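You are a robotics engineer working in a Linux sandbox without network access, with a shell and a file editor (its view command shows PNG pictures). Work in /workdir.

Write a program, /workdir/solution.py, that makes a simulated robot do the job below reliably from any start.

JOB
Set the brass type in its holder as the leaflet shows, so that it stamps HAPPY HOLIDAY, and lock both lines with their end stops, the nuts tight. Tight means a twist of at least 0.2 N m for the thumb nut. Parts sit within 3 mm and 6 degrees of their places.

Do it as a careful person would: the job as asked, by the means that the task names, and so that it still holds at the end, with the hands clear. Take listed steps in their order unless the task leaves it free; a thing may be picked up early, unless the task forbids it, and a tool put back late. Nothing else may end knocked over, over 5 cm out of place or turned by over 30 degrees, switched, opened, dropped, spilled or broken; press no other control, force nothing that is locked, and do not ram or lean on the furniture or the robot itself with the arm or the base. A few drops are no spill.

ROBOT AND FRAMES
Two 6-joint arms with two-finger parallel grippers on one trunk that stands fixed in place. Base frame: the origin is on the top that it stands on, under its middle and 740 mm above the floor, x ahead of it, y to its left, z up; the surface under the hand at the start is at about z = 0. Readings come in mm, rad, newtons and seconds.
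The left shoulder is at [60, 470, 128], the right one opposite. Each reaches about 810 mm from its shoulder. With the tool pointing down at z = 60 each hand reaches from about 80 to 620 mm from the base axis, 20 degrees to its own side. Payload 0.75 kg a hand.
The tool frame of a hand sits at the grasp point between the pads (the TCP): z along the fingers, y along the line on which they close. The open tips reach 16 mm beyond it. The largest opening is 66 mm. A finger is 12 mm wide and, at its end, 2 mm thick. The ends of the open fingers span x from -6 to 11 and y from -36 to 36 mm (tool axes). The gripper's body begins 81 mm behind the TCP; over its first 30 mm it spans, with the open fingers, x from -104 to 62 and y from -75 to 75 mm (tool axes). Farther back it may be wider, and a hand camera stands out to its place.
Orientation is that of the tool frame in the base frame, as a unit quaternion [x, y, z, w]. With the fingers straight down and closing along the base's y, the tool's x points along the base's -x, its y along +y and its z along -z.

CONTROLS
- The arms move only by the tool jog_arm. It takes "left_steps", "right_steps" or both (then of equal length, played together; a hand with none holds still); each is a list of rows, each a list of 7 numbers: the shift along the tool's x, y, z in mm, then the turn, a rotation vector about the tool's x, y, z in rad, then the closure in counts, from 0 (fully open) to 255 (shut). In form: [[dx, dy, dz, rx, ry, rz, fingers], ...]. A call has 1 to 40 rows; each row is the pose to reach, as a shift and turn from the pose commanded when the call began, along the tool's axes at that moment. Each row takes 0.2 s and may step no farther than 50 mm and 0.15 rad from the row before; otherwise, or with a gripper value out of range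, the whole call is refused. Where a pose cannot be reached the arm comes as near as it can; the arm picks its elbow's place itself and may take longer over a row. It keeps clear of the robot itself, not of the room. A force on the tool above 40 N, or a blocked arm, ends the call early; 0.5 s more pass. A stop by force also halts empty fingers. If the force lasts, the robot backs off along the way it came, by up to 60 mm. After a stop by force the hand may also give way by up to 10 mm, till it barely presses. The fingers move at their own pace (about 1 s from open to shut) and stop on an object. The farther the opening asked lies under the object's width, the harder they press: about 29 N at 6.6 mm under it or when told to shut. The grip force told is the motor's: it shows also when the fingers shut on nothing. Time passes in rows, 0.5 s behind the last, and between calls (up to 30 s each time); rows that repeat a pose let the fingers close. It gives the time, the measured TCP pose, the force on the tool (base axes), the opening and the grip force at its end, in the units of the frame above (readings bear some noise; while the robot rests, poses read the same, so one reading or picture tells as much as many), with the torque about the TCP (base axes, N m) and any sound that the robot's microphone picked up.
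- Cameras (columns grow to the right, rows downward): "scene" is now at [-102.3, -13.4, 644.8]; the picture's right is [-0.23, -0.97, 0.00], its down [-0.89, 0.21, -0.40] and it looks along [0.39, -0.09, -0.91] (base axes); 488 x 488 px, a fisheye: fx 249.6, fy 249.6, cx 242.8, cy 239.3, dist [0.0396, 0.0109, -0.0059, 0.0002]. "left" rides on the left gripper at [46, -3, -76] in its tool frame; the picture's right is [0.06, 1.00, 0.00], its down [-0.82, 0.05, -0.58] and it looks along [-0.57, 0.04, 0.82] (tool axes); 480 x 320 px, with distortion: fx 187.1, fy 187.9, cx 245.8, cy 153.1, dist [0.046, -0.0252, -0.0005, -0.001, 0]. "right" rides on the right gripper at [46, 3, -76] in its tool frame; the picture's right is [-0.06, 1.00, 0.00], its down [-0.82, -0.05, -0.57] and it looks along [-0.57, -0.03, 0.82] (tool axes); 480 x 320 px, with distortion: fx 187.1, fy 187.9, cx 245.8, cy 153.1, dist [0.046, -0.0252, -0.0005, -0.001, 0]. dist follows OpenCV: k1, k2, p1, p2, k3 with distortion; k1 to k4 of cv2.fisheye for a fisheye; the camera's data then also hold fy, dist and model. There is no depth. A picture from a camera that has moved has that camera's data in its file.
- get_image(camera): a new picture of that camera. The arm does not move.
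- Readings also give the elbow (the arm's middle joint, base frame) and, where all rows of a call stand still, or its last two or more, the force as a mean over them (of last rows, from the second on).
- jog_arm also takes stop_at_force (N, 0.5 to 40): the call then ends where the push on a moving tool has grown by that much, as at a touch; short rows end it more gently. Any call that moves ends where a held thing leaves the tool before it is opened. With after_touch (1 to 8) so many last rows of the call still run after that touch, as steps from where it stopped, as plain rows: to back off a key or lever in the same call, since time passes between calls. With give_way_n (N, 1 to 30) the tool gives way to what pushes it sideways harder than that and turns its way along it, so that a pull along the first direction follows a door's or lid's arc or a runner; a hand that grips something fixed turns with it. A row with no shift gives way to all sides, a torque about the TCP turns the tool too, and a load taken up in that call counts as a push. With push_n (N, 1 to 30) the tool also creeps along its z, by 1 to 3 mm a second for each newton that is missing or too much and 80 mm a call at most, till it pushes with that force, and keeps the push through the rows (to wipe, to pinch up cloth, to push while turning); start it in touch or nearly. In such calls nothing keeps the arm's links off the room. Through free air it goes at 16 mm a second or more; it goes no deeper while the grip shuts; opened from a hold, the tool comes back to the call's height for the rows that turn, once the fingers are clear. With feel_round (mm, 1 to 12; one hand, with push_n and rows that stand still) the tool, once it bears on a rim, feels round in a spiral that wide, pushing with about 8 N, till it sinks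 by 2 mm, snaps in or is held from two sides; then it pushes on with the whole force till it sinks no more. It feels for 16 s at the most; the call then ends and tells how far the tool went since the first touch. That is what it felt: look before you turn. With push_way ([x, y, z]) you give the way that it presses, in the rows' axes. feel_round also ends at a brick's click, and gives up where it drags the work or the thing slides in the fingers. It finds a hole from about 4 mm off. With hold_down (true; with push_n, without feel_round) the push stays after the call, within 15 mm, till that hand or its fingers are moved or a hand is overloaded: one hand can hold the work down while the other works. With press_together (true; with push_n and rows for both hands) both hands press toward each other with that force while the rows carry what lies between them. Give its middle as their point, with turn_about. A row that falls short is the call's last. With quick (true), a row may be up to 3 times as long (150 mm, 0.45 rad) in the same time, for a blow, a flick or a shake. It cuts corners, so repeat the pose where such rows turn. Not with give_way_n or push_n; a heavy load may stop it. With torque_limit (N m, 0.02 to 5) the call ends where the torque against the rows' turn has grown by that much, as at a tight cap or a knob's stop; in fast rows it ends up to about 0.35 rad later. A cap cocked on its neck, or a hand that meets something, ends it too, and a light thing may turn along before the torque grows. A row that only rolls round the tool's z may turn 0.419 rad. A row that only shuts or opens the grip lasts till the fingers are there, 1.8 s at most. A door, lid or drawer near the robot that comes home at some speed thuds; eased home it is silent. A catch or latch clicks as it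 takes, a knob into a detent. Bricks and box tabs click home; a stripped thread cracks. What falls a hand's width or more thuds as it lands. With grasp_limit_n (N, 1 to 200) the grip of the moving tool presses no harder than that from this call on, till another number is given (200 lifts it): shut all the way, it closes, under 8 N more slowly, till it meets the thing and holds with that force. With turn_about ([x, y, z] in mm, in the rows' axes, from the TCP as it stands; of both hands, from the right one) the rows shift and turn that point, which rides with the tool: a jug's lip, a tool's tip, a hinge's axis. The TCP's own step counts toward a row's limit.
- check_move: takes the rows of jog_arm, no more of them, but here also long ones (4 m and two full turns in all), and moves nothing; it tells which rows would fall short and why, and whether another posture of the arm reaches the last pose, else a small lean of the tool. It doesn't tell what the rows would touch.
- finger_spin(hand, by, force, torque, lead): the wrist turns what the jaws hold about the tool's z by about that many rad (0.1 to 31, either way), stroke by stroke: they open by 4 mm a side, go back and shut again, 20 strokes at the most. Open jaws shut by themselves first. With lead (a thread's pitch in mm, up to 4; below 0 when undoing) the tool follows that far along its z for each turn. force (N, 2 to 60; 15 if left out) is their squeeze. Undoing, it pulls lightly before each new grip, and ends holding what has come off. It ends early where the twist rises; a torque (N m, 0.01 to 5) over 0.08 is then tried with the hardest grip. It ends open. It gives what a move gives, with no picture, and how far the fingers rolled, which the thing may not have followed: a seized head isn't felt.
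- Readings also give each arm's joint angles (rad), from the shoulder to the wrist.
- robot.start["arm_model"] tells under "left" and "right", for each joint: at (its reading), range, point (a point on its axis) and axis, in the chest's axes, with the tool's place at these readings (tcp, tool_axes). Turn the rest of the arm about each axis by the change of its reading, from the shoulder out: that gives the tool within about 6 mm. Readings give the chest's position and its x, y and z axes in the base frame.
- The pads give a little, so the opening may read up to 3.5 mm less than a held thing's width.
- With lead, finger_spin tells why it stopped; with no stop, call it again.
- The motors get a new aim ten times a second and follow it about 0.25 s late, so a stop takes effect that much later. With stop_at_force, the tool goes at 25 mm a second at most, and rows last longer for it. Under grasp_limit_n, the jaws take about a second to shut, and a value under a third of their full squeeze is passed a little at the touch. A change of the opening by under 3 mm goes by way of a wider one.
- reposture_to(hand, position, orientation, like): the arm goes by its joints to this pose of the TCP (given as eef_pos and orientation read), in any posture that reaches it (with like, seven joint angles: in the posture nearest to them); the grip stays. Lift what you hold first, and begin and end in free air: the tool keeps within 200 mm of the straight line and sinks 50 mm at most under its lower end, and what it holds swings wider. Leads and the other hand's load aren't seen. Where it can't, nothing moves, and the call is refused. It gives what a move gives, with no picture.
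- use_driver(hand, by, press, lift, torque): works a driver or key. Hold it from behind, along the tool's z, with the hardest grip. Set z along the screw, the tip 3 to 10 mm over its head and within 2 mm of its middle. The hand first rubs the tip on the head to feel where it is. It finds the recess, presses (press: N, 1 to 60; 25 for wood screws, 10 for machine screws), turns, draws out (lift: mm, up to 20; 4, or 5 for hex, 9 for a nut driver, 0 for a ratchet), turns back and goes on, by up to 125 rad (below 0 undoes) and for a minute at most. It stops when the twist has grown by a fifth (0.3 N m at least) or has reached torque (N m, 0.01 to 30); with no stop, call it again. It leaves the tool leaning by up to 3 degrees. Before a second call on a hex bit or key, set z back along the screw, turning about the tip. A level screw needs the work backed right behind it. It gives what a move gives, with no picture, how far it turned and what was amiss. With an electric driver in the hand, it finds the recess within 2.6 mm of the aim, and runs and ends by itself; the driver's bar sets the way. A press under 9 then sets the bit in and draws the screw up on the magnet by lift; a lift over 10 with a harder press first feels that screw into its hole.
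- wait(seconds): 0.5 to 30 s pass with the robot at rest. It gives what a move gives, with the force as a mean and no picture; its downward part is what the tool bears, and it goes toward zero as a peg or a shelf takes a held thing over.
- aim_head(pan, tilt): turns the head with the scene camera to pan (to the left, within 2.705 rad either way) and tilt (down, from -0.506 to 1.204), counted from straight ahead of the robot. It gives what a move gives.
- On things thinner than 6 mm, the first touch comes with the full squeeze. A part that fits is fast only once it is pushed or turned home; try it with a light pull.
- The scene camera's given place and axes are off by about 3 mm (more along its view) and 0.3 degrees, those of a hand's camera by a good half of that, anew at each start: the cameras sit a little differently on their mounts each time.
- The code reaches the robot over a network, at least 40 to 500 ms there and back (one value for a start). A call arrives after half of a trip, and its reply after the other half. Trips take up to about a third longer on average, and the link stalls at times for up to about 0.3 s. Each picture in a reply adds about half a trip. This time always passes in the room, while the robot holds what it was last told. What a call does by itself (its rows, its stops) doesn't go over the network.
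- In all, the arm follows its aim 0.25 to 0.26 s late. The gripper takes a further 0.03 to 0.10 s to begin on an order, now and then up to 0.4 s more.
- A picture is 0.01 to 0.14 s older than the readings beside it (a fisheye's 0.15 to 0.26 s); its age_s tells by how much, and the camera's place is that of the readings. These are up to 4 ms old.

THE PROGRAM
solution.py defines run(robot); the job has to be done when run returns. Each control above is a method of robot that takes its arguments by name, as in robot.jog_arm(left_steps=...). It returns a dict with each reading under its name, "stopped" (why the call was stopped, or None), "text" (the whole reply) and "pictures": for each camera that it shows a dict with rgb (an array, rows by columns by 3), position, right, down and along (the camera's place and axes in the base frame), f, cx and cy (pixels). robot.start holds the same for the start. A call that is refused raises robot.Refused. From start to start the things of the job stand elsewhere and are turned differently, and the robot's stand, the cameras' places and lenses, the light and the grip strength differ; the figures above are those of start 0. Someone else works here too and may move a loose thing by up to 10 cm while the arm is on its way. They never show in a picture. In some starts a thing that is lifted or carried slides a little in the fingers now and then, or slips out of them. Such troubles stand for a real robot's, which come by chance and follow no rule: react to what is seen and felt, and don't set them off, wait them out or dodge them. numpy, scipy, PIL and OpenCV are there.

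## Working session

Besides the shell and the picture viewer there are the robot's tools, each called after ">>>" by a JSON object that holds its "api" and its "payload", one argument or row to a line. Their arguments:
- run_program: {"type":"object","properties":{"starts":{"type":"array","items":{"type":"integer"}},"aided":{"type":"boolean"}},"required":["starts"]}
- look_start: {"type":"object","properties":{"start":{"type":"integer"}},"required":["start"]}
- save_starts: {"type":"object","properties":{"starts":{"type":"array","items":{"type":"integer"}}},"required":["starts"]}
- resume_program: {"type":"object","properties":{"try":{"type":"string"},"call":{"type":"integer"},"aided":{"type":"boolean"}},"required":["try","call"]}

Start 0 reads:
time_s: 0.0
left_eef_pos: [329.4, 125.2, 264.3]
left_orientation: [0.003, 1.0, 0.006, -0.005]
left_contact_force: [0.2, -0.5, 0.8]
left_ft_torque: [0.0, 0.02, -0.01]
left_opening: 66.1
left_gripper_force: 0.0
left_joint angles: [0.908, 0.312, 0.0, 1.026, 0.0, 1.819, 0.902]
left_elbow: [153.4, 354.2, 393.9]
right_eef_pos: [321.9, -144.1, 219.1]
right_orientation: [-0.002, 1.0, -0.006, -0.004]
right_contact_force: [-0.4, -1.1, 1.1]
right_ft_torque: [0.0, -0.02, 0.02]
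right_opening: 66.1
right_gripper_force: 0.1
right_joint angles: [0.894, 0.211, 0.0, 1.326, 0.0, 1.62, 0.89]
right_elbow: [135.6, -372.1, 409.6]
chest position: [-0.1, 0.1, 128.0]
chest axes: [[1.0, 0.0, 0.0], [0.0, 1.0, 0.0], [0.0, 0.0, 1.0]]
head pan, tilt: [-0.229, 1.154]
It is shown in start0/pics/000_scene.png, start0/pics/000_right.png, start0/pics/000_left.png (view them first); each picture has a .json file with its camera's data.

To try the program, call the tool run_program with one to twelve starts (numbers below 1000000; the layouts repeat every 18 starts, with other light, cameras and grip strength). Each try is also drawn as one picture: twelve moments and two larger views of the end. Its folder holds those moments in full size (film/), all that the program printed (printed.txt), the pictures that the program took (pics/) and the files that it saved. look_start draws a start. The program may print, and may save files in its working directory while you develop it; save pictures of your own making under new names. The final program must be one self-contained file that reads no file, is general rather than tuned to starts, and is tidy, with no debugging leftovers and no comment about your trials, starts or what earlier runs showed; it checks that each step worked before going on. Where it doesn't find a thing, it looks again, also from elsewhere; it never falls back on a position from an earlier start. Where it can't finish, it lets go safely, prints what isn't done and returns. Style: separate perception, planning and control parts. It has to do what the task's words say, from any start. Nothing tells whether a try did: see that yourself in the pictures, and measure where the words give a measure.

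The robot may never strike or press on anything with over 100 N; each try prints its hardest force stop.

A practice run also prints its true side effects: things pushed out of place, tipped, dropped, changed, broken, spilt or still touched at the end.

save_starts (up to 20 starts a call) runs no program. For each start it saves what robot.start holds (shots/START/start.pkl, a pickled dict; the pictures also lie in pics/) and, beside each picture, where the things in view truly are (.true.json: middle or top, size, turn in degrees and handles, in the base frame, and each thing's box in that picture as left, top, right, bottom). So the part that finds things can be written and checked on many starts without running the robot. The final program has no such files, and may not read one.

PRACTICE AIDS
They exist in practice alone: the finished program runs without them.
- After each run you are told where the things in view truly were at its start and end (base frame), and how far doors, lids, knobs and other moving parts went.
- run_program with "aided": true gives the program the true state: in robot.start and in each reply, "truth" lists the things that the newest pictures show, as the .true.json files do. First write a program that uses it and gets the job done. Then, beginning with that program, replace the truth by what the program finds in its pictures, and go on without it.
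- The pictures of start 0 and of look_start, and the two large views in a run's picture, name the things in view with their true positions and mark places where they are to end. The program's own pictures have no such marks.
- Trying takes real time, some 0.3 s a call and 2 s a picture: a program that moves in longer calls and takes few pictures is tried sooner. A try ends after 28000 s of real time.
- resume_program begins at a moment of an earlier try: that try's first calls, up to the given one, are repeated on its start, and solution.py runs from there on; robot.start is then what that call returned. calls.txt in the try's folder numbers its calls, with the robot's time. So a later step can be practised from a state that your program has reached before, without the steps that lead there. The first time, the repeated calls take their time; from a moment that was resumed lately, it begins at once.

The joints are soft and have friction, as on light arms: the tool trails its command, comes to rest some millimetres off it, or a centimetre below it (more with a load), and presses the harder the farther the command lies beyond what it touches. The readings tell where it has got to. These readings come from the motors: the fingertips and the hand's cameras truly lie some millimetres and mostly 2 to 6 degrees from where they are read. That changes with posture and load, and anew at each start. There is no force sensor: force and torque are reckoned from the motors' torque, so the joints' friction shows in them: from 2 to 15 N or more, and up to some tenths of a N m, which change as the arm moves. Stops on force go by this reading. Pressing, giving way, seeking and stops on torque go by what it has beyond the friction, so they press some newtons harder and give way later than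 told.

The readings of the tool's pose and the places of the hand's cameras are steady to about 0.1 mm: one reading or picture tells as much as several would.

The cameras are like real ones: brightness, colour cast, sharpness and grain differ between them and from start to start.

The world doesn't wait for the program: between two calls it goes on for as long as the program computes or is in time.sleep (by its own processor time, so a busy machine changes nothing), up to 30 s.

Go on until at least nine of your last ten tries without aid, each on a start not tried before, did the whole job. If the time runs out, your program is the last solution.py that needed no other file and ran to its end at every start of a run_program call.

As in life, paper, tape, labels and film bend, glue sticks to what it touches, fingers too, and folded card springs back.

```bash
cd /workdir; ls -laR . | head -60; nproc; free -g; python3 -c "import cv2, scipy, numpy; print(cv2.__version__, scipy.__version__, numpy.__version__)"
```

```text
.:
total 16
drwxr-xr-x  4 agent agent 4096 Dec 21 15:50 .
drwxr-xr-x 22 root  root  4096 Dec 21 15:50 ..
drwxr-xr-x  2 agent agent 4096 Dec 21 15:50 pics
drwxr-xr-x  3 agent agent 4096 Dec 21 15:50 start0

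./pics:
total 8
drwxr-xr-x 2 agent agent 4096 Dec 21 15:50 .
drwxr-xr-x 4 agent agent 4096 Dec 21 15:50 ..

./start0:
total 12
drwxr-xr-x 3 agent agent 4096 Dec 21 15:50 .
drwxr-xr-x 4 agent agent 4096 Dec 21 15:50 ..
drwxr-xr-x 2 agent agent 4096 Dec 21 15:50 pics

./start0/pics:
total 724
drwxr-xr-x 2 agent agent   4096 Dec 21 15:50 .
drwxr-xr-x 3 agent agent   4096 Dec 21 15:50 ..
-rw-r--r-- 1 agent agent    273 Jan  1  1970 000_left.json
-rw-r--r-- 1 agent agent 211808 Jan  1  1970 000_left.png
-rw-r--r-- 1 agent agent    275 Jan  1  1970 000_right.json
-rw-r--r-- 1 agent agent 185532 Jan  1  1970 000_right.png
-rw-r--r-- 1 agent agent    272 Jan  1  1970 000_scene.json
-rw-r--r-- 1 agent agent 316400 Jan  1  1970 000_scene.png
2
               total        used        free      shared  buff/cache   available
Mem:               3           0           3           0           0           3
Swap:              0           0           0
4.12.0 1.16.1 2.3.5
```

View /workdir/start0/pics/000_scene.png

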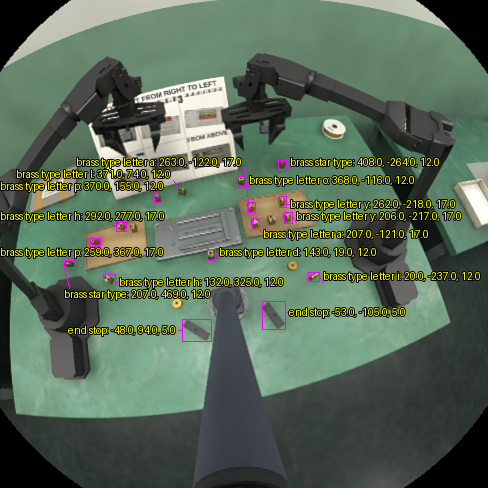

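View /workdir/start0/pics/000_right.png

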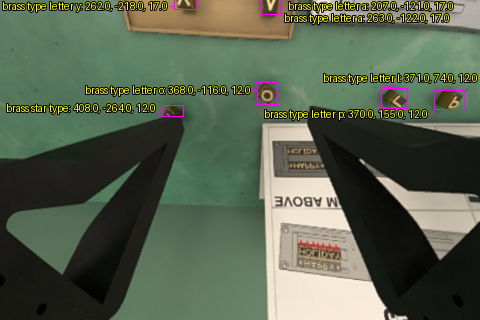

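View /workdir/start0/pics/000_left.png

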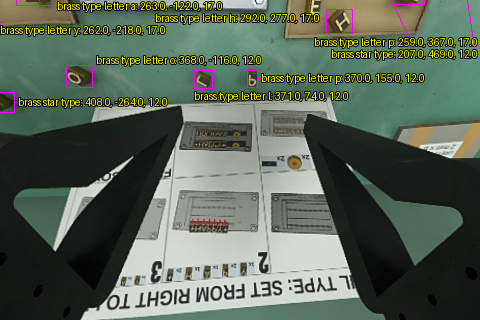

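>>> {"api": "save_starts", "payload": {
  "starts": [0,1,2,3,4,5,6,7,8,9,10,11,12,13,14,15,16,17]
}}

```text
shots/0: start.pkl, pics/000_scene.true.json, pics/000_right.true.json, pics/000_left.true.json
shots/1: start.pkl, pics/000_scene.true.json, pics/000_right.true.json, pics/000_left.true.json
shots/2: start.pkl, pics/000_scene.true.json, pics/000_right.true.json, pics/000_left.true.json
shots/3: start.pkl, pics/000_scene.true.json, pics/000_right.true.json, pics/000_left.true.json
shots/4: start.pkl, pics/000_scene.true.json, pics/000_right.true.json, pics/000_left.true.json
shots/5: start.pkl, pics/000_scene.true.json, pics/000_right.true.json, pics/000_left.true.json
shots/6: start.pkl, pics/000_scene.true.json, pics/000_right.true.json, pics/000_left.true.json
shots/7: start.pkl, pics/000_scene.true.json, pics/000_right.true.json, pics/000_left.true.json
shots/8: start.pkl, pics/000_scene.true.json, pics/000_right.true.json, pics/000_left.true.json
shots/9: start.pkl, pics/000_scene.true.json, pics/000_right.true.json, pics/000_left.true.json
shots/10: start.pkl, pics/000_scene.true.json, pics/000_right.true.json, pics/000_left.true.json
shots/11: start.pkl, pics/000_scene.true.json, pics/000_right.true.json, pics/000_left.true.json
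shots/12: start.pkl, pics/000_scene.true.json, pics/000_right.true.json, pics/000_left.true.json
shots/13: start.pkl, pics/000_scene.true.json, pics/000_right.true.json, pics/000_left.true.json
shots/14: start.pkl, pics/000_scene.true.json, pics/000_right.true.json, pics/000_left.true.json
shots/15: start.pkl, pics/000_scene.true.json, pics/000_right.true.json, pics/000_left.true.json
shots/16: start.pkl, pics/000_scene.true.json, pics/000_right.true.json, pics/000_left.true.json
shots/17: start.pkl, pics/000_scene.true.json, pics/000_right.true.json, pics/000_left.true.json
```

```bash
cd /workdir; cat start0/pics/*.json; ls -R shots | head -30
```

```text
{"position": [283.8, 121.1, 339.8], "right": [-0.0558, 0.9984, 0.0121], "down": [0.8223, 0.0391, 0.5677], "along": [0.5663, 0.0416, -0.8232], "f": 187.1, "cx": 245.8, "cy": 153.1, "fy": 187.9, "dist": [0.046, -0.0252, -0.0005, -0.001, 0], "model": "radial", "age_s": 0.033}{"position": [277.2, -140.8, 295.8], "right": [0.0555, 0.9984, -0.0134], "down": [0.8219, -0.038, 0.5683], "along": [0.5668, -0.0425, -0.8228], "f": 187.1, "cx": 245.8, "cy": 153.1, "fy": 187.9, "dist": [0.046, -0.0252, -0.0005, -0.001, 0], "model": "radial", "age_s": 0.024}{"position": [-102.3, -13.4, 644.8], "right": [-0.2265, -0.974, 0.0], "down": [-0.8908, 0.2072, -0.4043], "along": [0.3938, -0.0916, -0.9146], "f": 249.6, "cx": 242.8, "cy": 239.3, "fy": 249.6, "dist": [0.0396, 0.0109, -0.0059, 0.0002], "model": "fisheye", "age_s": 0.236}shots:
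0
1
10
11
12
13
14
15
16
17
2
3
4
5
6
7
8
9

shots/0:
pics
start.pkl

shots/0/pics:
000_left.json
000_left.png
000_left.true.json
000_right.json
000_right.png
```

```bash
cd /workdir; cat shots/0/pics/000_scene.true.json | python3 -c "
import json,sys
d=json.load(sys.stdin)
print(type(d))
for t in (d if isinstance(d,list) else d.items()): print(t)
"; python3 -c "
import pickle
s=pickle.load(open('shots/0/start.pkl','rb'))
for k,v in s.items():
    if k=='pictures':
        for c,p in v.items(): print(c,{a:(b if a!='rgb' else b.shape) for a,b in p.items()})
    else: print(k,':',v)
"
mkdir -p v; python3 -c "
import cv2
im=cv2.imread('shots/0/pics/000_scene.png')
cv2.imwrite('v/a.png',cv2.resize(im[60:360,20:380],None,fx=4,fy=4,interpolation=cv2.INTER_CUBIC))
im=cv2.imread('shots/0/pics/000_left.png')
cv2.imwrite('v/b.png',cv2.resize(im[::-1,::-1],None,fx=3,fy=3,interpolation=cv2.INTER_CUBIC))
"
```

```text
<class 'dict'>
('time_s', 0.0)
('things', [{'name': 'brass star type', 'centre': [408.0, -264.0, 12.0], 'size': [14.0, 22.0, 23.0], 'yaw': -48.0, 'tilt': 0, 'foot_top_z': [0.0, 23.0], 'box': [278, 160, 286, 169]}, {'name': 'brass type letter h', 'centre': [292.0, 277.0, 17.0], 'size': [17.0, 22.0, 23.0], 'yaw': -44.0, 'tilt': 0, 'foot_top_z': [5.0, 28.0], 'box': [116, 222, 126, 231]}, {'name': 'brass type letter a', 'centre': [207.0, -121.0, 17.0], 'size': [18.0, 22.0, 23.0], 'yaw': -91.0, 'tilt': 0, 'foot_top_z': [5.0, 28.0], 'box': [252, 218, 259, 229]}, {'name': 'brass type letter p', 'centre': [259.0, 367.0, 17.0], 'size': [15.0, 22.0, 23.0], 'yaw': -12.0, 'tilt': 0, 'foot_top_z': [5.0, 28.0], 'box': [90, 238, 100, 246]}, {'name': 'brass type letter p', 'centre': [370.0, 155.0, 12.0], 'size': [15.0, 22.0, 23.0], 'yaw': -92.0, 'tilt': 0, 'foot_top_z': [0.0, 23.0],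 'box': [154, 193, 161, 202]}, {'name': 'brass type letter y', 'centre': [206.0, -217.0, 17.0], 'size': [16.0, 22.0, 23.0], 'yaw': -91.0, 'tilt': 0, 'foot_top_z': [5.0, 28.0], 'box': [284, 212, 292, 223]}, {'name': 'brass star type', 'centre': [207.0, 469.0, 12.0], 'size': [14.0, 22.0, 23.0], 'yaw': 166.0, 'tilt': 0, 'foot_top_z': [0.0, 23.0], 'box': [64, 260, 75, 267]}, {'name': 'brass type letter h', 'centre': [132.0, 325.0, 12.0], 'size': [17.0, 22.0, 23.0], 'yaw': 146.0, 'tilt': 0, 'foot_top_z': [0.0, 23.0], 'box': [103, 274, 115, 285]}, {'name': 'brass type letter o', 'centre': [368.0, -116.0, 12.0], 'size': [18.0, 22.0, 23.0], 'yaw': 147.0, 'tilt': 0, 'foot_top_z': [0.0, 23.0], 'box': [237, 176, 245, 186]}, {'name': 'brass type letter l', 'centre': [371.0, 74.0, 12.0], 'size': [14.0, 22.0, 23.0], 'yaw': -29.0, 'tilt': 0, 'foot_top_z': [0.0, 23.0], 'box': [177, 187, 187, 197]}, {'name': 'brass type letter i', 'centre': [20.0, -237.0, 12.0], 'size': [10.0, 22.0, 23.0], 'yaw': 15.0, 'tilt': 0, 'foot_top_z': [0.0, 23.0], 'box': [308, 272, 319, 281]}, {'name': 'brass type letter d', 'centre': [143.0, 19.0, 12.0], 'size': [17.0, 22.0, 23.0], 'yaw': -94.0, 'tilt': 0, 'foot_top_z': [0.0, 23.0], 'box': [207, 249, 215, 260]}, {'name': 'brass type letter a', 'centre': [263.0, -122.0, 17.0], 'size': [18.0, 22.0, 23.0], 'yaw': -91.0, 'tilt': 0, 'foot_top_z': [5.0, 28.0], 'box': [248, 202, 255, 212]}, {'name': 'brass type letter y', 'centre': [262.0, -218.0, 17.0], 'size': [16.0, 22.0, 23.0], 'yaw': -91.0, 'tilt': 0, 'foot_top_z': [5.0, 28.0], 'box': [279, 196, 286, 207]}, {'name': 'end stop', 'centre': [-48.0, 94.0, 5.0], 'size': [70.0, 21.0, 10.0], 'yaw': 48.0, 'tilt': 0, 'foot_top_z': [0.0, 10.0], 'box': [182, 319, 211, 341]}, {'name': 'end stop', 'centre': [-53.0, -105.0, 5.0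], 'size': [70.0, 21.0, 10.0], 'yaw': 21.0, 'tilt': 0, 'foot_top_z': [0.0, 10.0], 'box': [262, 301, 285, 329]}])
stopped : None
text : time_s: 0.0
left_eef_pos: [329.4, 125.2, 264.3]
left_orientation: [0.003, 1.0, 0.006, -0.005]
left_contact_force: [0.2, -0.5, 0.8]
left_ft_torque: [0.0, 0.02, -0.01]
left_opening: 66.1
left_gripper_force: 0.0
left_joint angles: [0.908, 0.312, 0.0, 1.026, 0.0, 1.819, 0.902]
left_elbow: [153.4, 354.2, 393.9]
right_eef_pos: [321.9, -144.1, 219.1]
right_orientation: [-0.002, 1.0, -0.006, -0.004]
right_contact_force: [-0.4, -1.1, 1.1]
right_ft_torque: [0.0, -0.02, 0.02]
right_opening: 66.1
right_gripper_force: 0.1
right_joint angles: [0.894, 0.211, 0.0, 1.326, 0.0, 1.62, 0.89]
right_elbow: [135.6, -372.1, 409.6]
chest position: [-0.1, 0.1, 128.0]
chest axes: [[1.0, 0.0, 0.0], [0.0, 1.0, 0.0], [0.0, 0.0, 1.0]]
head pan, tilt: [-0.229, 1.154]
time_s : 0.0
left_eef_pos : [329.4, 125.2, 264.3]
left_orientation : [0.003, 1.0, 0.006, -0.005]
left_contact_force : [0.2, -0.5, 0.8]
left_ft_torque : [0.0, 0.02, -0.01]
left_opening : 66.1
left_gripper_force : 0.0
left_joint angles : [0.908, 0.312, 0.0, 1.026, 0.0, 1.819, 0.902]
left_elbow : [153.4, 354.2, 393.9]
right_eef_pos : [321.9, -144.1, 219.1]
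right_orientation : [-0.002, 1.0, -0.006, -0.004]
right_contact_force : [-0.4, -1.1, 1.1]
right_ft_torque : [0.0, -0.02, 0.02]
right_opening : 66.1
right_gripper_force : 0.1
right_joint angles : [0.894, 0.211, 0.0, 1.326, 0.0, 1.62, 0.89]
right_elbow : [135.6, -372.1, 409.6]
chest position : [-0.1, 0.1, 128.0]
chest axes : [[1.0, 0.0, 0.0], [0.0, 1.0, 0.0], [0.0, 0.0, 1.0]]
head pan, tilt : [-0.229, 1.154]
scene {'position': array([-102.3,  -13.4,  644.8]), 'right': array([-0.2265, -0.974 ,  0.    ]), 'down': array([-0.8908,  0.2072, -0.4043]), 'along': array([ 0.3938, -0.0916, -0.9146]), 'f': 249.6, 'cx': 242.8, 'cy': 239.3, 'fy': 249.6, 'dist': array([ 0.0396,  0.0109, -0.0059,  0.0002]), 'model': 'fisheye', 'age_s': 0.236, 'rgb': (488, 488, 3)}
right {'position': array([ 277.2, -140.8,  295.8]), 'right': array([ 0.0555,  0.9984, -0.0134]), 'down': array([ 0.8219, -0.038 ,  0.5683]), 'along': array([ 0.5668, -0.0425, -0.8228]), 'f': 187.1, 'cx': 245.8, 'cy': 153.1, 'fy': 187.9, 'dist': array([ 0.046 , -0.0252, -0.0005, -0.001 ,  0.    ]), 'model': 'radial', 'age_s': 0.024, 'rgb': (320, 480, 3)}
left {'position': array([283.8, 121.1, 339.8]), 'right': array([-0.0558,  0.9984,  0.0121]), 'down': array([0.8223, 0.0391, 0.5677]), 'along': array([ 0.5663,  0.0416, -0.8232]), 'f': 187.1, 'cx': 245.8, 'cy': 153.1, 'fy': 187.9, 'dist': array([ 0.046 , -0.0252, -0.0005, -0.001 ,  0.    ]), 'model': 'radial', 'age_s': 0.033, 'rgb': (320, 480, 3)}
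arm_model : {'left': {'at': [0.90722, 0.31276, 0.0, 1.02643, 0.0007, 1.81898, 0.90216], 'range': [[-3.05433, 3.05433], [-1.81514, 1.22173], [0.0, 0.0], [0.03491, 3.10669], [-3.05433, 3.05433], [-1.8326, 2.19911], [-3.05433, 3.05433]], 'point': [[60.0, 470.0, -48.0], [60.0, 470.0, 0.0], [60.0, 470.0, 0.0], [151.7, 352.7, 267.2], [271.6, 199.3, 313.1], [331.6, 122.6, 336.1], [330.5, 123.9, 231.3]], 'axis': [[0.0, 0.0, -1.0], [0.7878, 0.6159, 0.0], [0.0, 0.0, 0.0], [0.7878, 0.6159, 0.0], [-0.5995, 0.7667, -0.2296], [0.7879, 0.6158, -0.0006], [0.0106, -0.0126, 0.9999]], 'slides': [False, False, False, False, False, False, False], 'tcp': [329.5, 125.1, 136.3], 'tool_axes': [[-0.9999, 0.0044, 0.0099], [0.0045, 0.9999, 0.0125], [-0.0098, 0.0126, -0.9999]]}, 'right': {'at': [0.89396, 0.21206, 0.0, 1.32558, 0.00035, 1.61949, 0.88942], 'range': [[-3.05433, 3.05433], [-1.81514, 1.22173], [0.0, 0.0], [0.03491, 3.10669], [-3.05433, 3.05433], [-1.8326, 2.19911], [-3.05433, 3.05433]], 'point': [[60.0, -470.0, -48.0], [60.0, -470.0, 0.0], [60.0, -470.0, 0.0], [136.0, -375.4, 280.8], [261.2, -219.6, 287.4], [323.8, -141.7, 290.7], [322.8, -142.9, 186.0]], 'axis': [[0.0, 0.0, 1.0], [-0.7796, 0.6263, 0.0], [0.0, 0.0, 0.0], [-0.7796, 0.6263, 0.0], [0.626, 0.7791, 0.0332], [-0.7796, 0.6263, 0.0003], [-0.01, -0.0119, -0.9999]], 'slides': [False, False, False, False, False, False, False], 'tcp': [321.9, -144.0, 91.0], 'tool_axes': [[-1.0, -0.0036, 0.0092], [-0.0037, 0.9999, -0.0119], [-0.0092, -0.0119, -0.9999]]}}
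```

View /workdir/v/a.png

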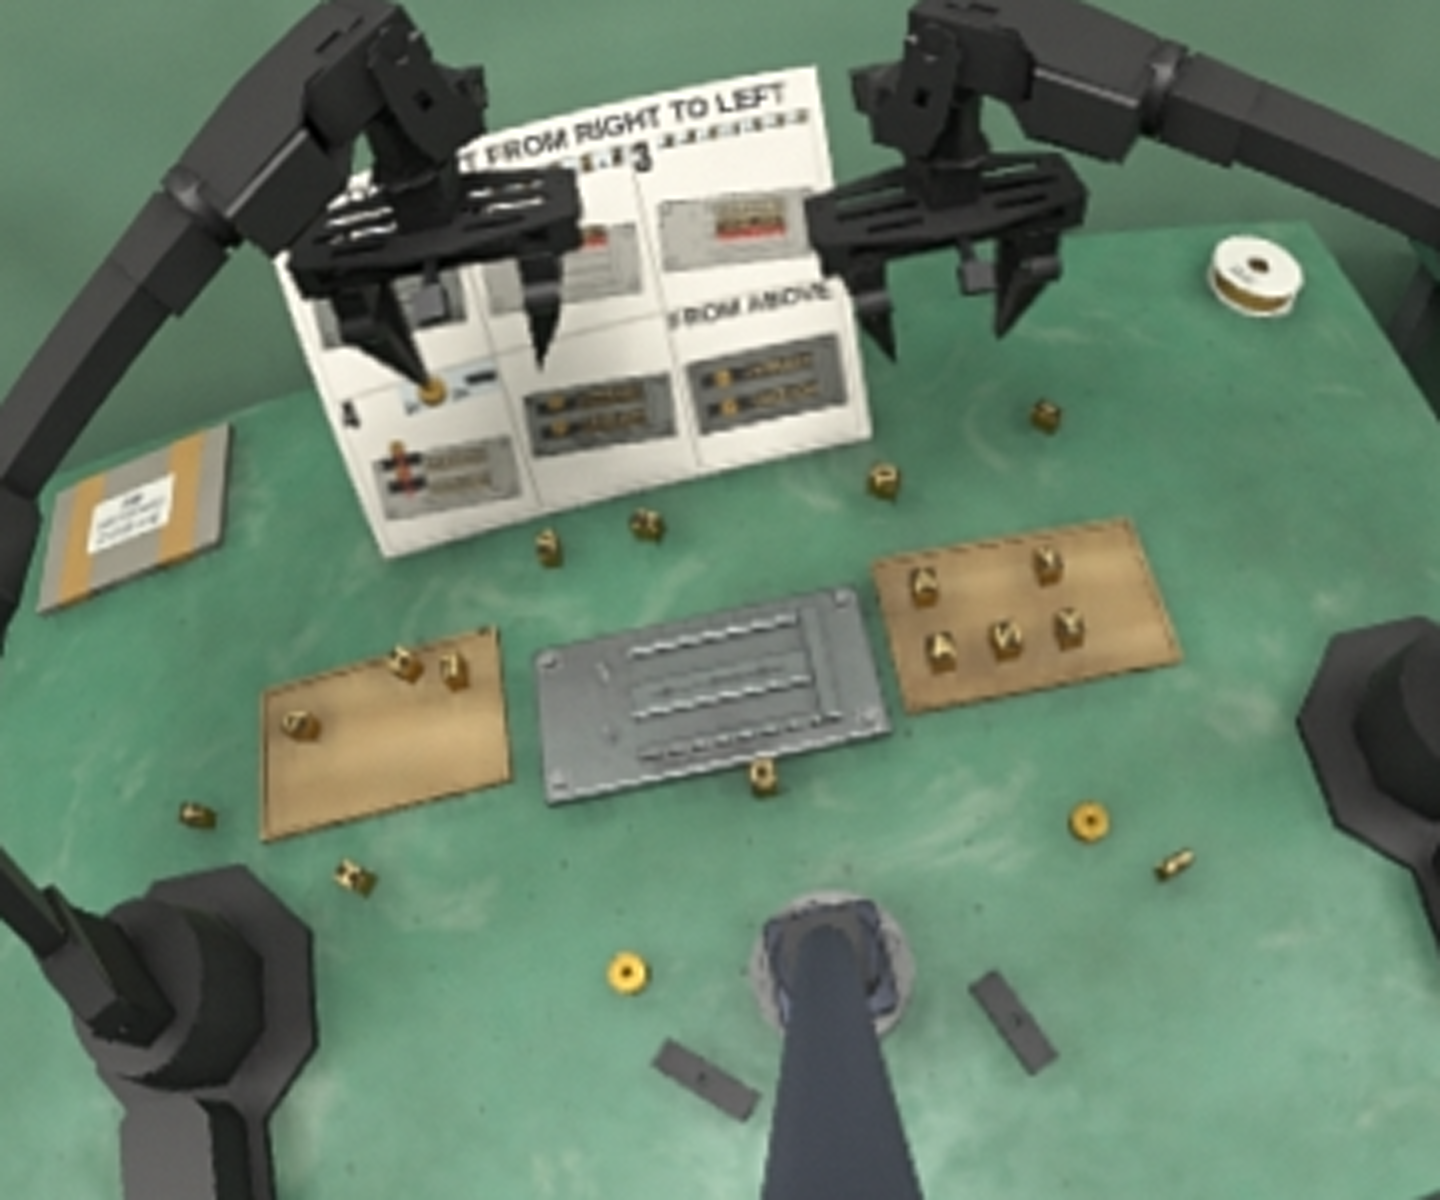

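View /workdir/v/b.png

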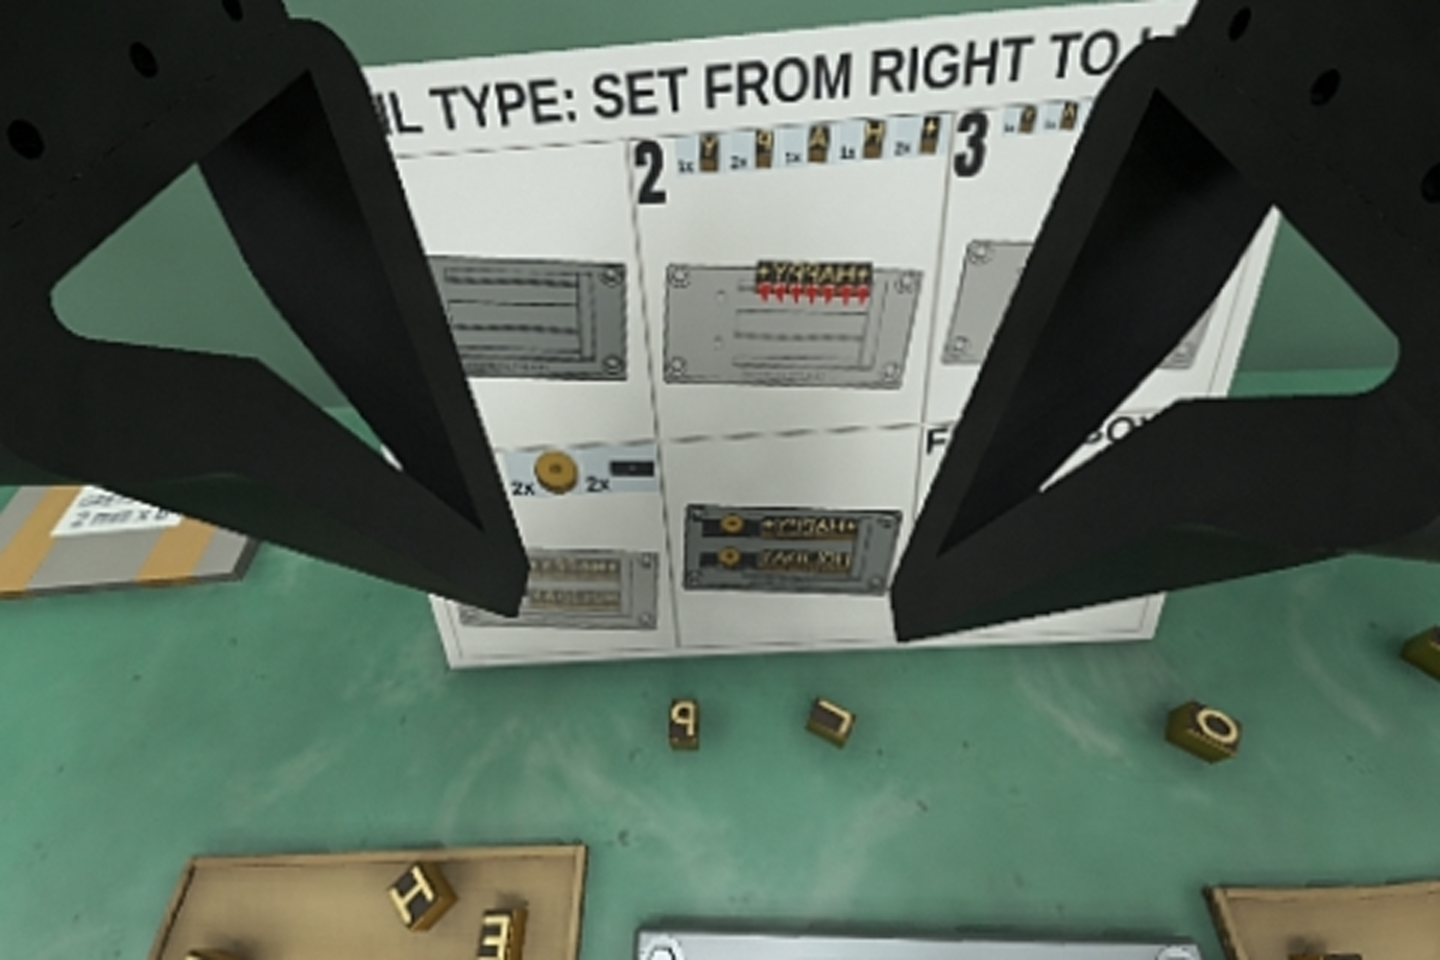

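```bash
cd /workdir; python3 -c "
import cv2, numpy as np
for g in range(3):
    ims=[]
    for s in range(g*6,g*6+6):
        im=cv2.imread(f'shots/{s}/pics/000_scene.png')[40:400,:]
        im=cv2.resize(im,None,fx=1.35,fy=1.35,interpolation=cv2.INTER_CUBIC)
        cv2.putText(im,str(s),(10,30),0,1,(0,0,255),2)
        ims.append(im)
    cv2.imwrite(f'v/g{g}.png',np.vstack([np.hstack(ims[:3]),np.hstack(ims[3:])]))
"
python3 -c "
import json,pickle
for s in range(18):
    d=json.load(open(f'shots/{s}/pics/000_scene.true.json'))
    st=pickle.load(open(f'shots/{s}/start.pkl','rb'))
    print(s, st['head pan, tilt'], st['pictures']['scene']['position'], st['chest position'], st['left_eef_pos'], st['right_eef_pos'])
    print('   ', '; '.join(f\"{t['name'].replace('brass type letter ','').replace('brass star type','*')} {int(t['centre'][0])},{int(t['centre'][1])},{int(t['centre'][2])} y{int(t['yaw'])}\"+(f' T{t[\"tilt\"]}' if t['tilt'] else '') for t in d['things']))
"
```

```text
0 [-0.229, 1.154] [-102.3  -13.4  644.8] [-0.1, 0.1, 128.0] [329.4, 125.2, 264.3] [321.9, -144.1, 219.1]
    * 408,-264,12 y-48; h 292,277,17 y-44; a 207,-121,17 y-91; p 259,367,17 y-12; p 370,155,12 y-92; y 206,-217,17 y-91; * 207,469,12 y166; h 132,325,12 y146; o 368,-116,12 y147; l 371,74,12 y-29; i 20,-237,12 y15; d 143,19,12 y-94; a 263,-122,17 y-91; y 262,-218,17 y-91; end stop -48,94,5 y48; end stop -53,-105,5 y21
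1 [-0.08, 1.185] [-103.1   -4.7  643. ] [-0.0, 0.0, 128.1] [319.0, 150.6, 218.8] [331.3, -121.7, 218.6]
    * 453,134,12 y-134; h 401,322,17 y77; a 354,-91,17 y-89; p 176,355,12 y103; p 124,138,12 y-97; y 355,-187,17 y-89; * 247,444,12 y-2; h 329,433,17 y-89; o 583,-217,12 y146; l 292,168,12 y43; i 168,-67,12 y-23; d 452,349,12 y159; a 410,-90,17 y-89; y 411,-186,17 y-89; end stop 155,201,5 y-114; end stop 250,-6,5 y-126
2 [-0.127, 1.159] [-101.6   -7.5  644.5] [-0.0, 0.1, 128.0] [342.9, 79.6, 217.7] [367.0, -198.1, 219.1]
    * 446,-57,12 y169; h 392,231,17 y-79; a 328,-184,17 y-90; p 221,199,12 y69; p 492,70,12 y-154; y 328,-280,17 y-90; * 482,272,12 y-129; h 323,307,17 y42; o 495,-156,12 y-44; l 440,286,12 y-133; i 182,-220,12 y-160; d 290,54,12 y-44; a 384,-184,17 y-90; y 395,-271,17 y125; end stop 145,127,5 y-119; end stop 271,-68,5 y-97
3 [0.468, 0.731] [-85.3  37.7 675.6] [-0.1, 0.1, 128.1] [374.1, 183.4, 218.7] [345.9, -68.6, 217.3]
    * 459,19,12 y-2; h 399,212,12 y74; a 94,-18,12 y-5; p 198,261,12 y-17; p 449,371,12 y69; y 203,-38,12 y25; * 393,542,12 y-87; h 277,412,17 y-91; o 319,-302,12 y-149; l 411,86,12 y-72; i 198,-174,12 y56; d 471,247,12 y93; a 348,-93,17 y-90; y 348,-189,17 y-90; end stop 182,66,5 y-161; end stop 215,10,5 y-171
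4 [0.609, 0.913] [-98.6  42.7 661.1] [0.1, -0.1, 127.9] [311.4, 167.0, 277.4] [343.6, -79.4, 218.0]
    * 434,103,12 y145; h 372,403,17 y-99; a 359,-34,17 y-113; p 94,293,12 y157; p 470,148,12 y168; y 322,-122,17 y-113; * 333,597,12 y6; h 331,507,17 y-99; o 436,-173,9 y155 T90; l 439,253,12 y18; i 235,102,12 y-144; d 154,326,12 y95; a 411,-55,17 y-113; y 373,-144,17 y-113; end stop 234,278,5 y-87; end stop 172,158,5 y-63
5 [-0.098, 1.183] [-103.1   -5.6  643.1] [-0.1, 0.1, 127.9] [365.2, 256.8, 219.5] [349.2, -54.0, 216.9]
    * 378,-48,12 y47; h 378,397,17 y146; a 272,-20,17 y-91; p 349,591,12 y-15; p 119,175,12 y171; y 270,-116,17 y-91; * 117,280,12 y-46; h 310,499,17 y-91; o 415,5,12 y-49; l 296,357,17 y90; i 223,-226,12 y76; d 234,257,12 y-129; a 328,-21,17 y-91; y 326,-117,17 y-91; end stop 207,132,5 y16; end stop 180,-1,5 y98
6 [0.19, 1.051] [-94.8  12.5 651.3] [0.2, -0.1, 128.0] [328.7, 127.5, 218.6] [320.2, -148.7, 271.7]
    * 460,-167,12 y52; h 348,341,17 y-90; a 296,-105,17 y-90; p 348,424,17 y-165; p 523,417,12 y-151; y 296,-201,17 y-90; * 183,450,12 y124; h 292,437,17 y-90; o 385,-346,12 y-162; l 243,203,12 y-7; i 235,-244,12 y-171; d 194,120,12 y119; a 352,-105,17 y-90; y 352,-201,17 y-90; end stop 202,285,5 y-58; end stop 187,-188,5 y61
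7 [-0.143, 0.949] [-88.  -10.4 658.4] [0.0, 0.2, 127.9] [373.0, 186.3, 218.8] [326.2, -133.5, 242.2]
    * 447,13,12 y132; h 469,66,12 y-101; a 252,-140,12 y138; p 203,468,12 y103; p 468,187,12 y-172; y 352,-219,17 y-91; * 403,546,12 y126; h 382,448,17 y-109; o 489,-127,12 y-31; l 238,142,12 y96; i 301,32,12 y5; d 275,253,12 y111; a 409,-124,17 y-91; y 408,-220,17 y-91; end stop 288,111,5 y-99; end stop 201,-32,5 y-110
8 [0.374, 1.019] [-96.3  25.  653.5] [0.2, 0.2, 127.9] [315.8, 157.1, 251.4] [333.5, -114.6, 218.4]
    * 361,-109,12 y-127; h 271,306,17 y-89; a 236,-139,17 y-95; p 56,284,12 y74; p 317,199,12 y78; y 227,-235,17 y-95; * 188,477,12 y-117; h 244,401,17 y-179; o 350,-14,12 y156; l 163,86,12 y-145; i 137,-108,12 y-166; d 394,289,12 y60; a 292,-144,17 y-95; y 283,-240,17 y-95; end stop 104,186,5 y101; end stop 178,22,5 y-94
9 [0.508, 1.07] [-103.1   31.7  650.1] [0.0, 0.1, 128.0] [296.0, 193.4, 304.5] [283.0, -58.7, 255.6]
    * 487,-43,12 y159; h 377,395,17 y-88; a 342,-43,17 y-90; p 212,598,12 y-119; p 562,395,12 y-84; y 342,-139,17 y-90; * 468,590,12 y-21; h 317,488,17 y-88; o 451,28,12 y4; l 487,235,12 y109; i 135,55,12 y164; d 454,320,12 y98; a 398,-43,17 y-90; y 398,-139,17 y-90; end stop 186,306,5 y50; end stop 263,32,5 y-67
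10 [0.251, 1.201] [-105.9   13.8  642.2] [-0.3, 0.0, 128.0] [346.7, 63.4, 217.5] [282.7, -212.2, 295.4]
    * 471,-28,12 y-131; h 398,241,17 y-90; a 391,-177,17 y-97; p 254,288,12 y102; p 498,268,12 y171; y 379,-272,17 y-97; * 526,433,12 y-123; h 330,325,17 y168; o 344,-397,12 y-80; l 476,208,12 y168; i 170,-329,12 y179; d 220,67,12 y-51; a 447,-184,17 y-97; y 435,-279,17 y-97; end stop 265,-2,5 y75; end stop 250,-148,5 y-100
11 [0.473, 0.798] [-88.1  36.7 670. ] [0.0, -0.0, 128.0] [305.8, 177.4, 256.7] [268.2, -104.5, 275.5]
    * 450,-186,12 y-45; h 408,336,12 y62; a 280,-113,17 y-90; p 90,360,12 y-90; p 441,314,12 y-147; y 280,-209,17 y-90; h 342,539,12 y-131; o 425,-252,12 y140; l 394,87,12 y16; i 239,-297,12 y-138; d 91,162,12 y-22; a 336,-113,17 y-90; y 336,-209,17 y-90; end stop 190,108,5 y-59; end stop 119,14,5 y165; thumb nut 174,195,6 y-81
12 [0.26, 1.059] [-96.5  17.  650.7] [0.1, -0.0, 127.9] [373.7, 185.5, 218.8] [272.2, -97.0, 279.5]
    * 443,-244,12 y-123; h 333,350,17 y-85; a 340,-91,17 y-94; p 177,311,12 y-2; p 526,307,12 y-169; y 334,-186,17 y-94; * 407,471,12 y22; h 269,441,17 y-85; o 518,-101,12 y-9; l 108,186,12 y180; i 379,-341,12 y-78; d 204,141,12 y-124; a 488,-159,12 y-112; y 390,-190,17 y-94; end stop 224,64,5 y-160; end stop 127,-83,5 y139
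13 [-0.007, 1.049] [-9.340e+01 -5.000e-01  6.515e+02] [0.1, 0.1, 127.9] [341.3, 87.5, 218.6] [358.4, -213.2, 219.0]
    * 407,-331,12 y84; h 345,287,17 y-90; a 309,-112,17 y-93; p 490,381,12 y-7; p 453,379,12 y107; y 304,-208,17 y-93; * 224,463,12 y40; h 211,365,12 y-175; o 361,-174,17 y176; l 501,299,12 y-47; i 167,-268,12 y-75; d 399,124,12 y63; a 365,-115,17 y-93; y 360,-211,17 y-93; end stop 194,175,5 y150; end stop 224,-13,5 y69
14 [-0.087, 0.754] [-77.6  -7.2 673.6] [0.1, 0.0, 128.0] [358.8, 213.1, 219.5] [373.0, -185.5, 218.8]
    * 417,-129,17 y-35; h 371,315,17 y-86; a 342,-93,17 y-90; p 331,525,12 y-64; p 431,358,12 y101; y 274,5,12 y144; * 184,386,12 y130; h 332,416,17 y28; o 441,-329,12 y-66; l 532,199,12 y-104; i 142,-116,12 y-70; d 127,212,12 y4; a 466,-28,12 y-92; y 398,-189,17 y-90; end stop 241,158,5 y124; end stop 158,51,5 y-163
15 [-0.363, 1.042] [-97.4 -23.7 651.9] [-0.0, -0.1, 128.0] [346.0, 67.0, 218.3] [337.7, -304.4, 246.0]
    * 398,-319,12 y-156; h 298,241,17 y-90; a 242,-193,17 y-90; p 150,335,12 y141; p 316,295,17 y62; y 103,-143,12 y-163; * 134,266,12 y-85; h 242,337,17 y-90; o 382,-273,12 y-44; l 464,183,12 y54; i 72,-208,12 y97; d 369,47,12 y124; a 298,-193,17 y-90; y 298,-289,17 y-90; end stop 72,73,5 y122; end stop 117,-79,5 y167
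16 [0.593, 1.201] [-113.6   31.3  642.1] [0.1, 0.1, 128.0] [371.1, 190.3, 219.1] [324.8, -136.7, 218.3]
    * 551,-160,12 y-68; h 404,387,17 y133; a 320,-64,17 y16; p 176,398,12 y-180; p 470,248,12 y163; y 131,-82,12 y7; * 335,442,17 y-34; h 351,487,17 y-175; o 564,-46,12 y1; l 290,127,12 y156; i 242,-224,12 y111; d 452,178,12 y97; a 393,-61,17 y-91; y 391,-157,17 y-91; end stop 242,201,5 y146; end stop 208,70,5 y168
17 [0.267, 0.838] [-84.   20.8 666.8] [-0.0, -0.0, 128.0] [345.8, 65.0, 217.7] [296.2, -192.8, 287.7]
    * 487,-137,12 y-171; h 456,234,17 y-91; a 342,-193,17 y-90; p 229,401,12 y178; p 489,77,12 y107; y 342,-289,17 y-90; * 176,210,12 y4; h 400,420,12 y-85; o 508,-259,12 y147; l 329,181,12 y-154; i 462,-431,12 y133; d 147,103,12 y-51; a 398,-193,17 y-90; y 398,-289,17 y-90; end stop 240,112,5 y-45; end stop 215,-179,5 y67
```

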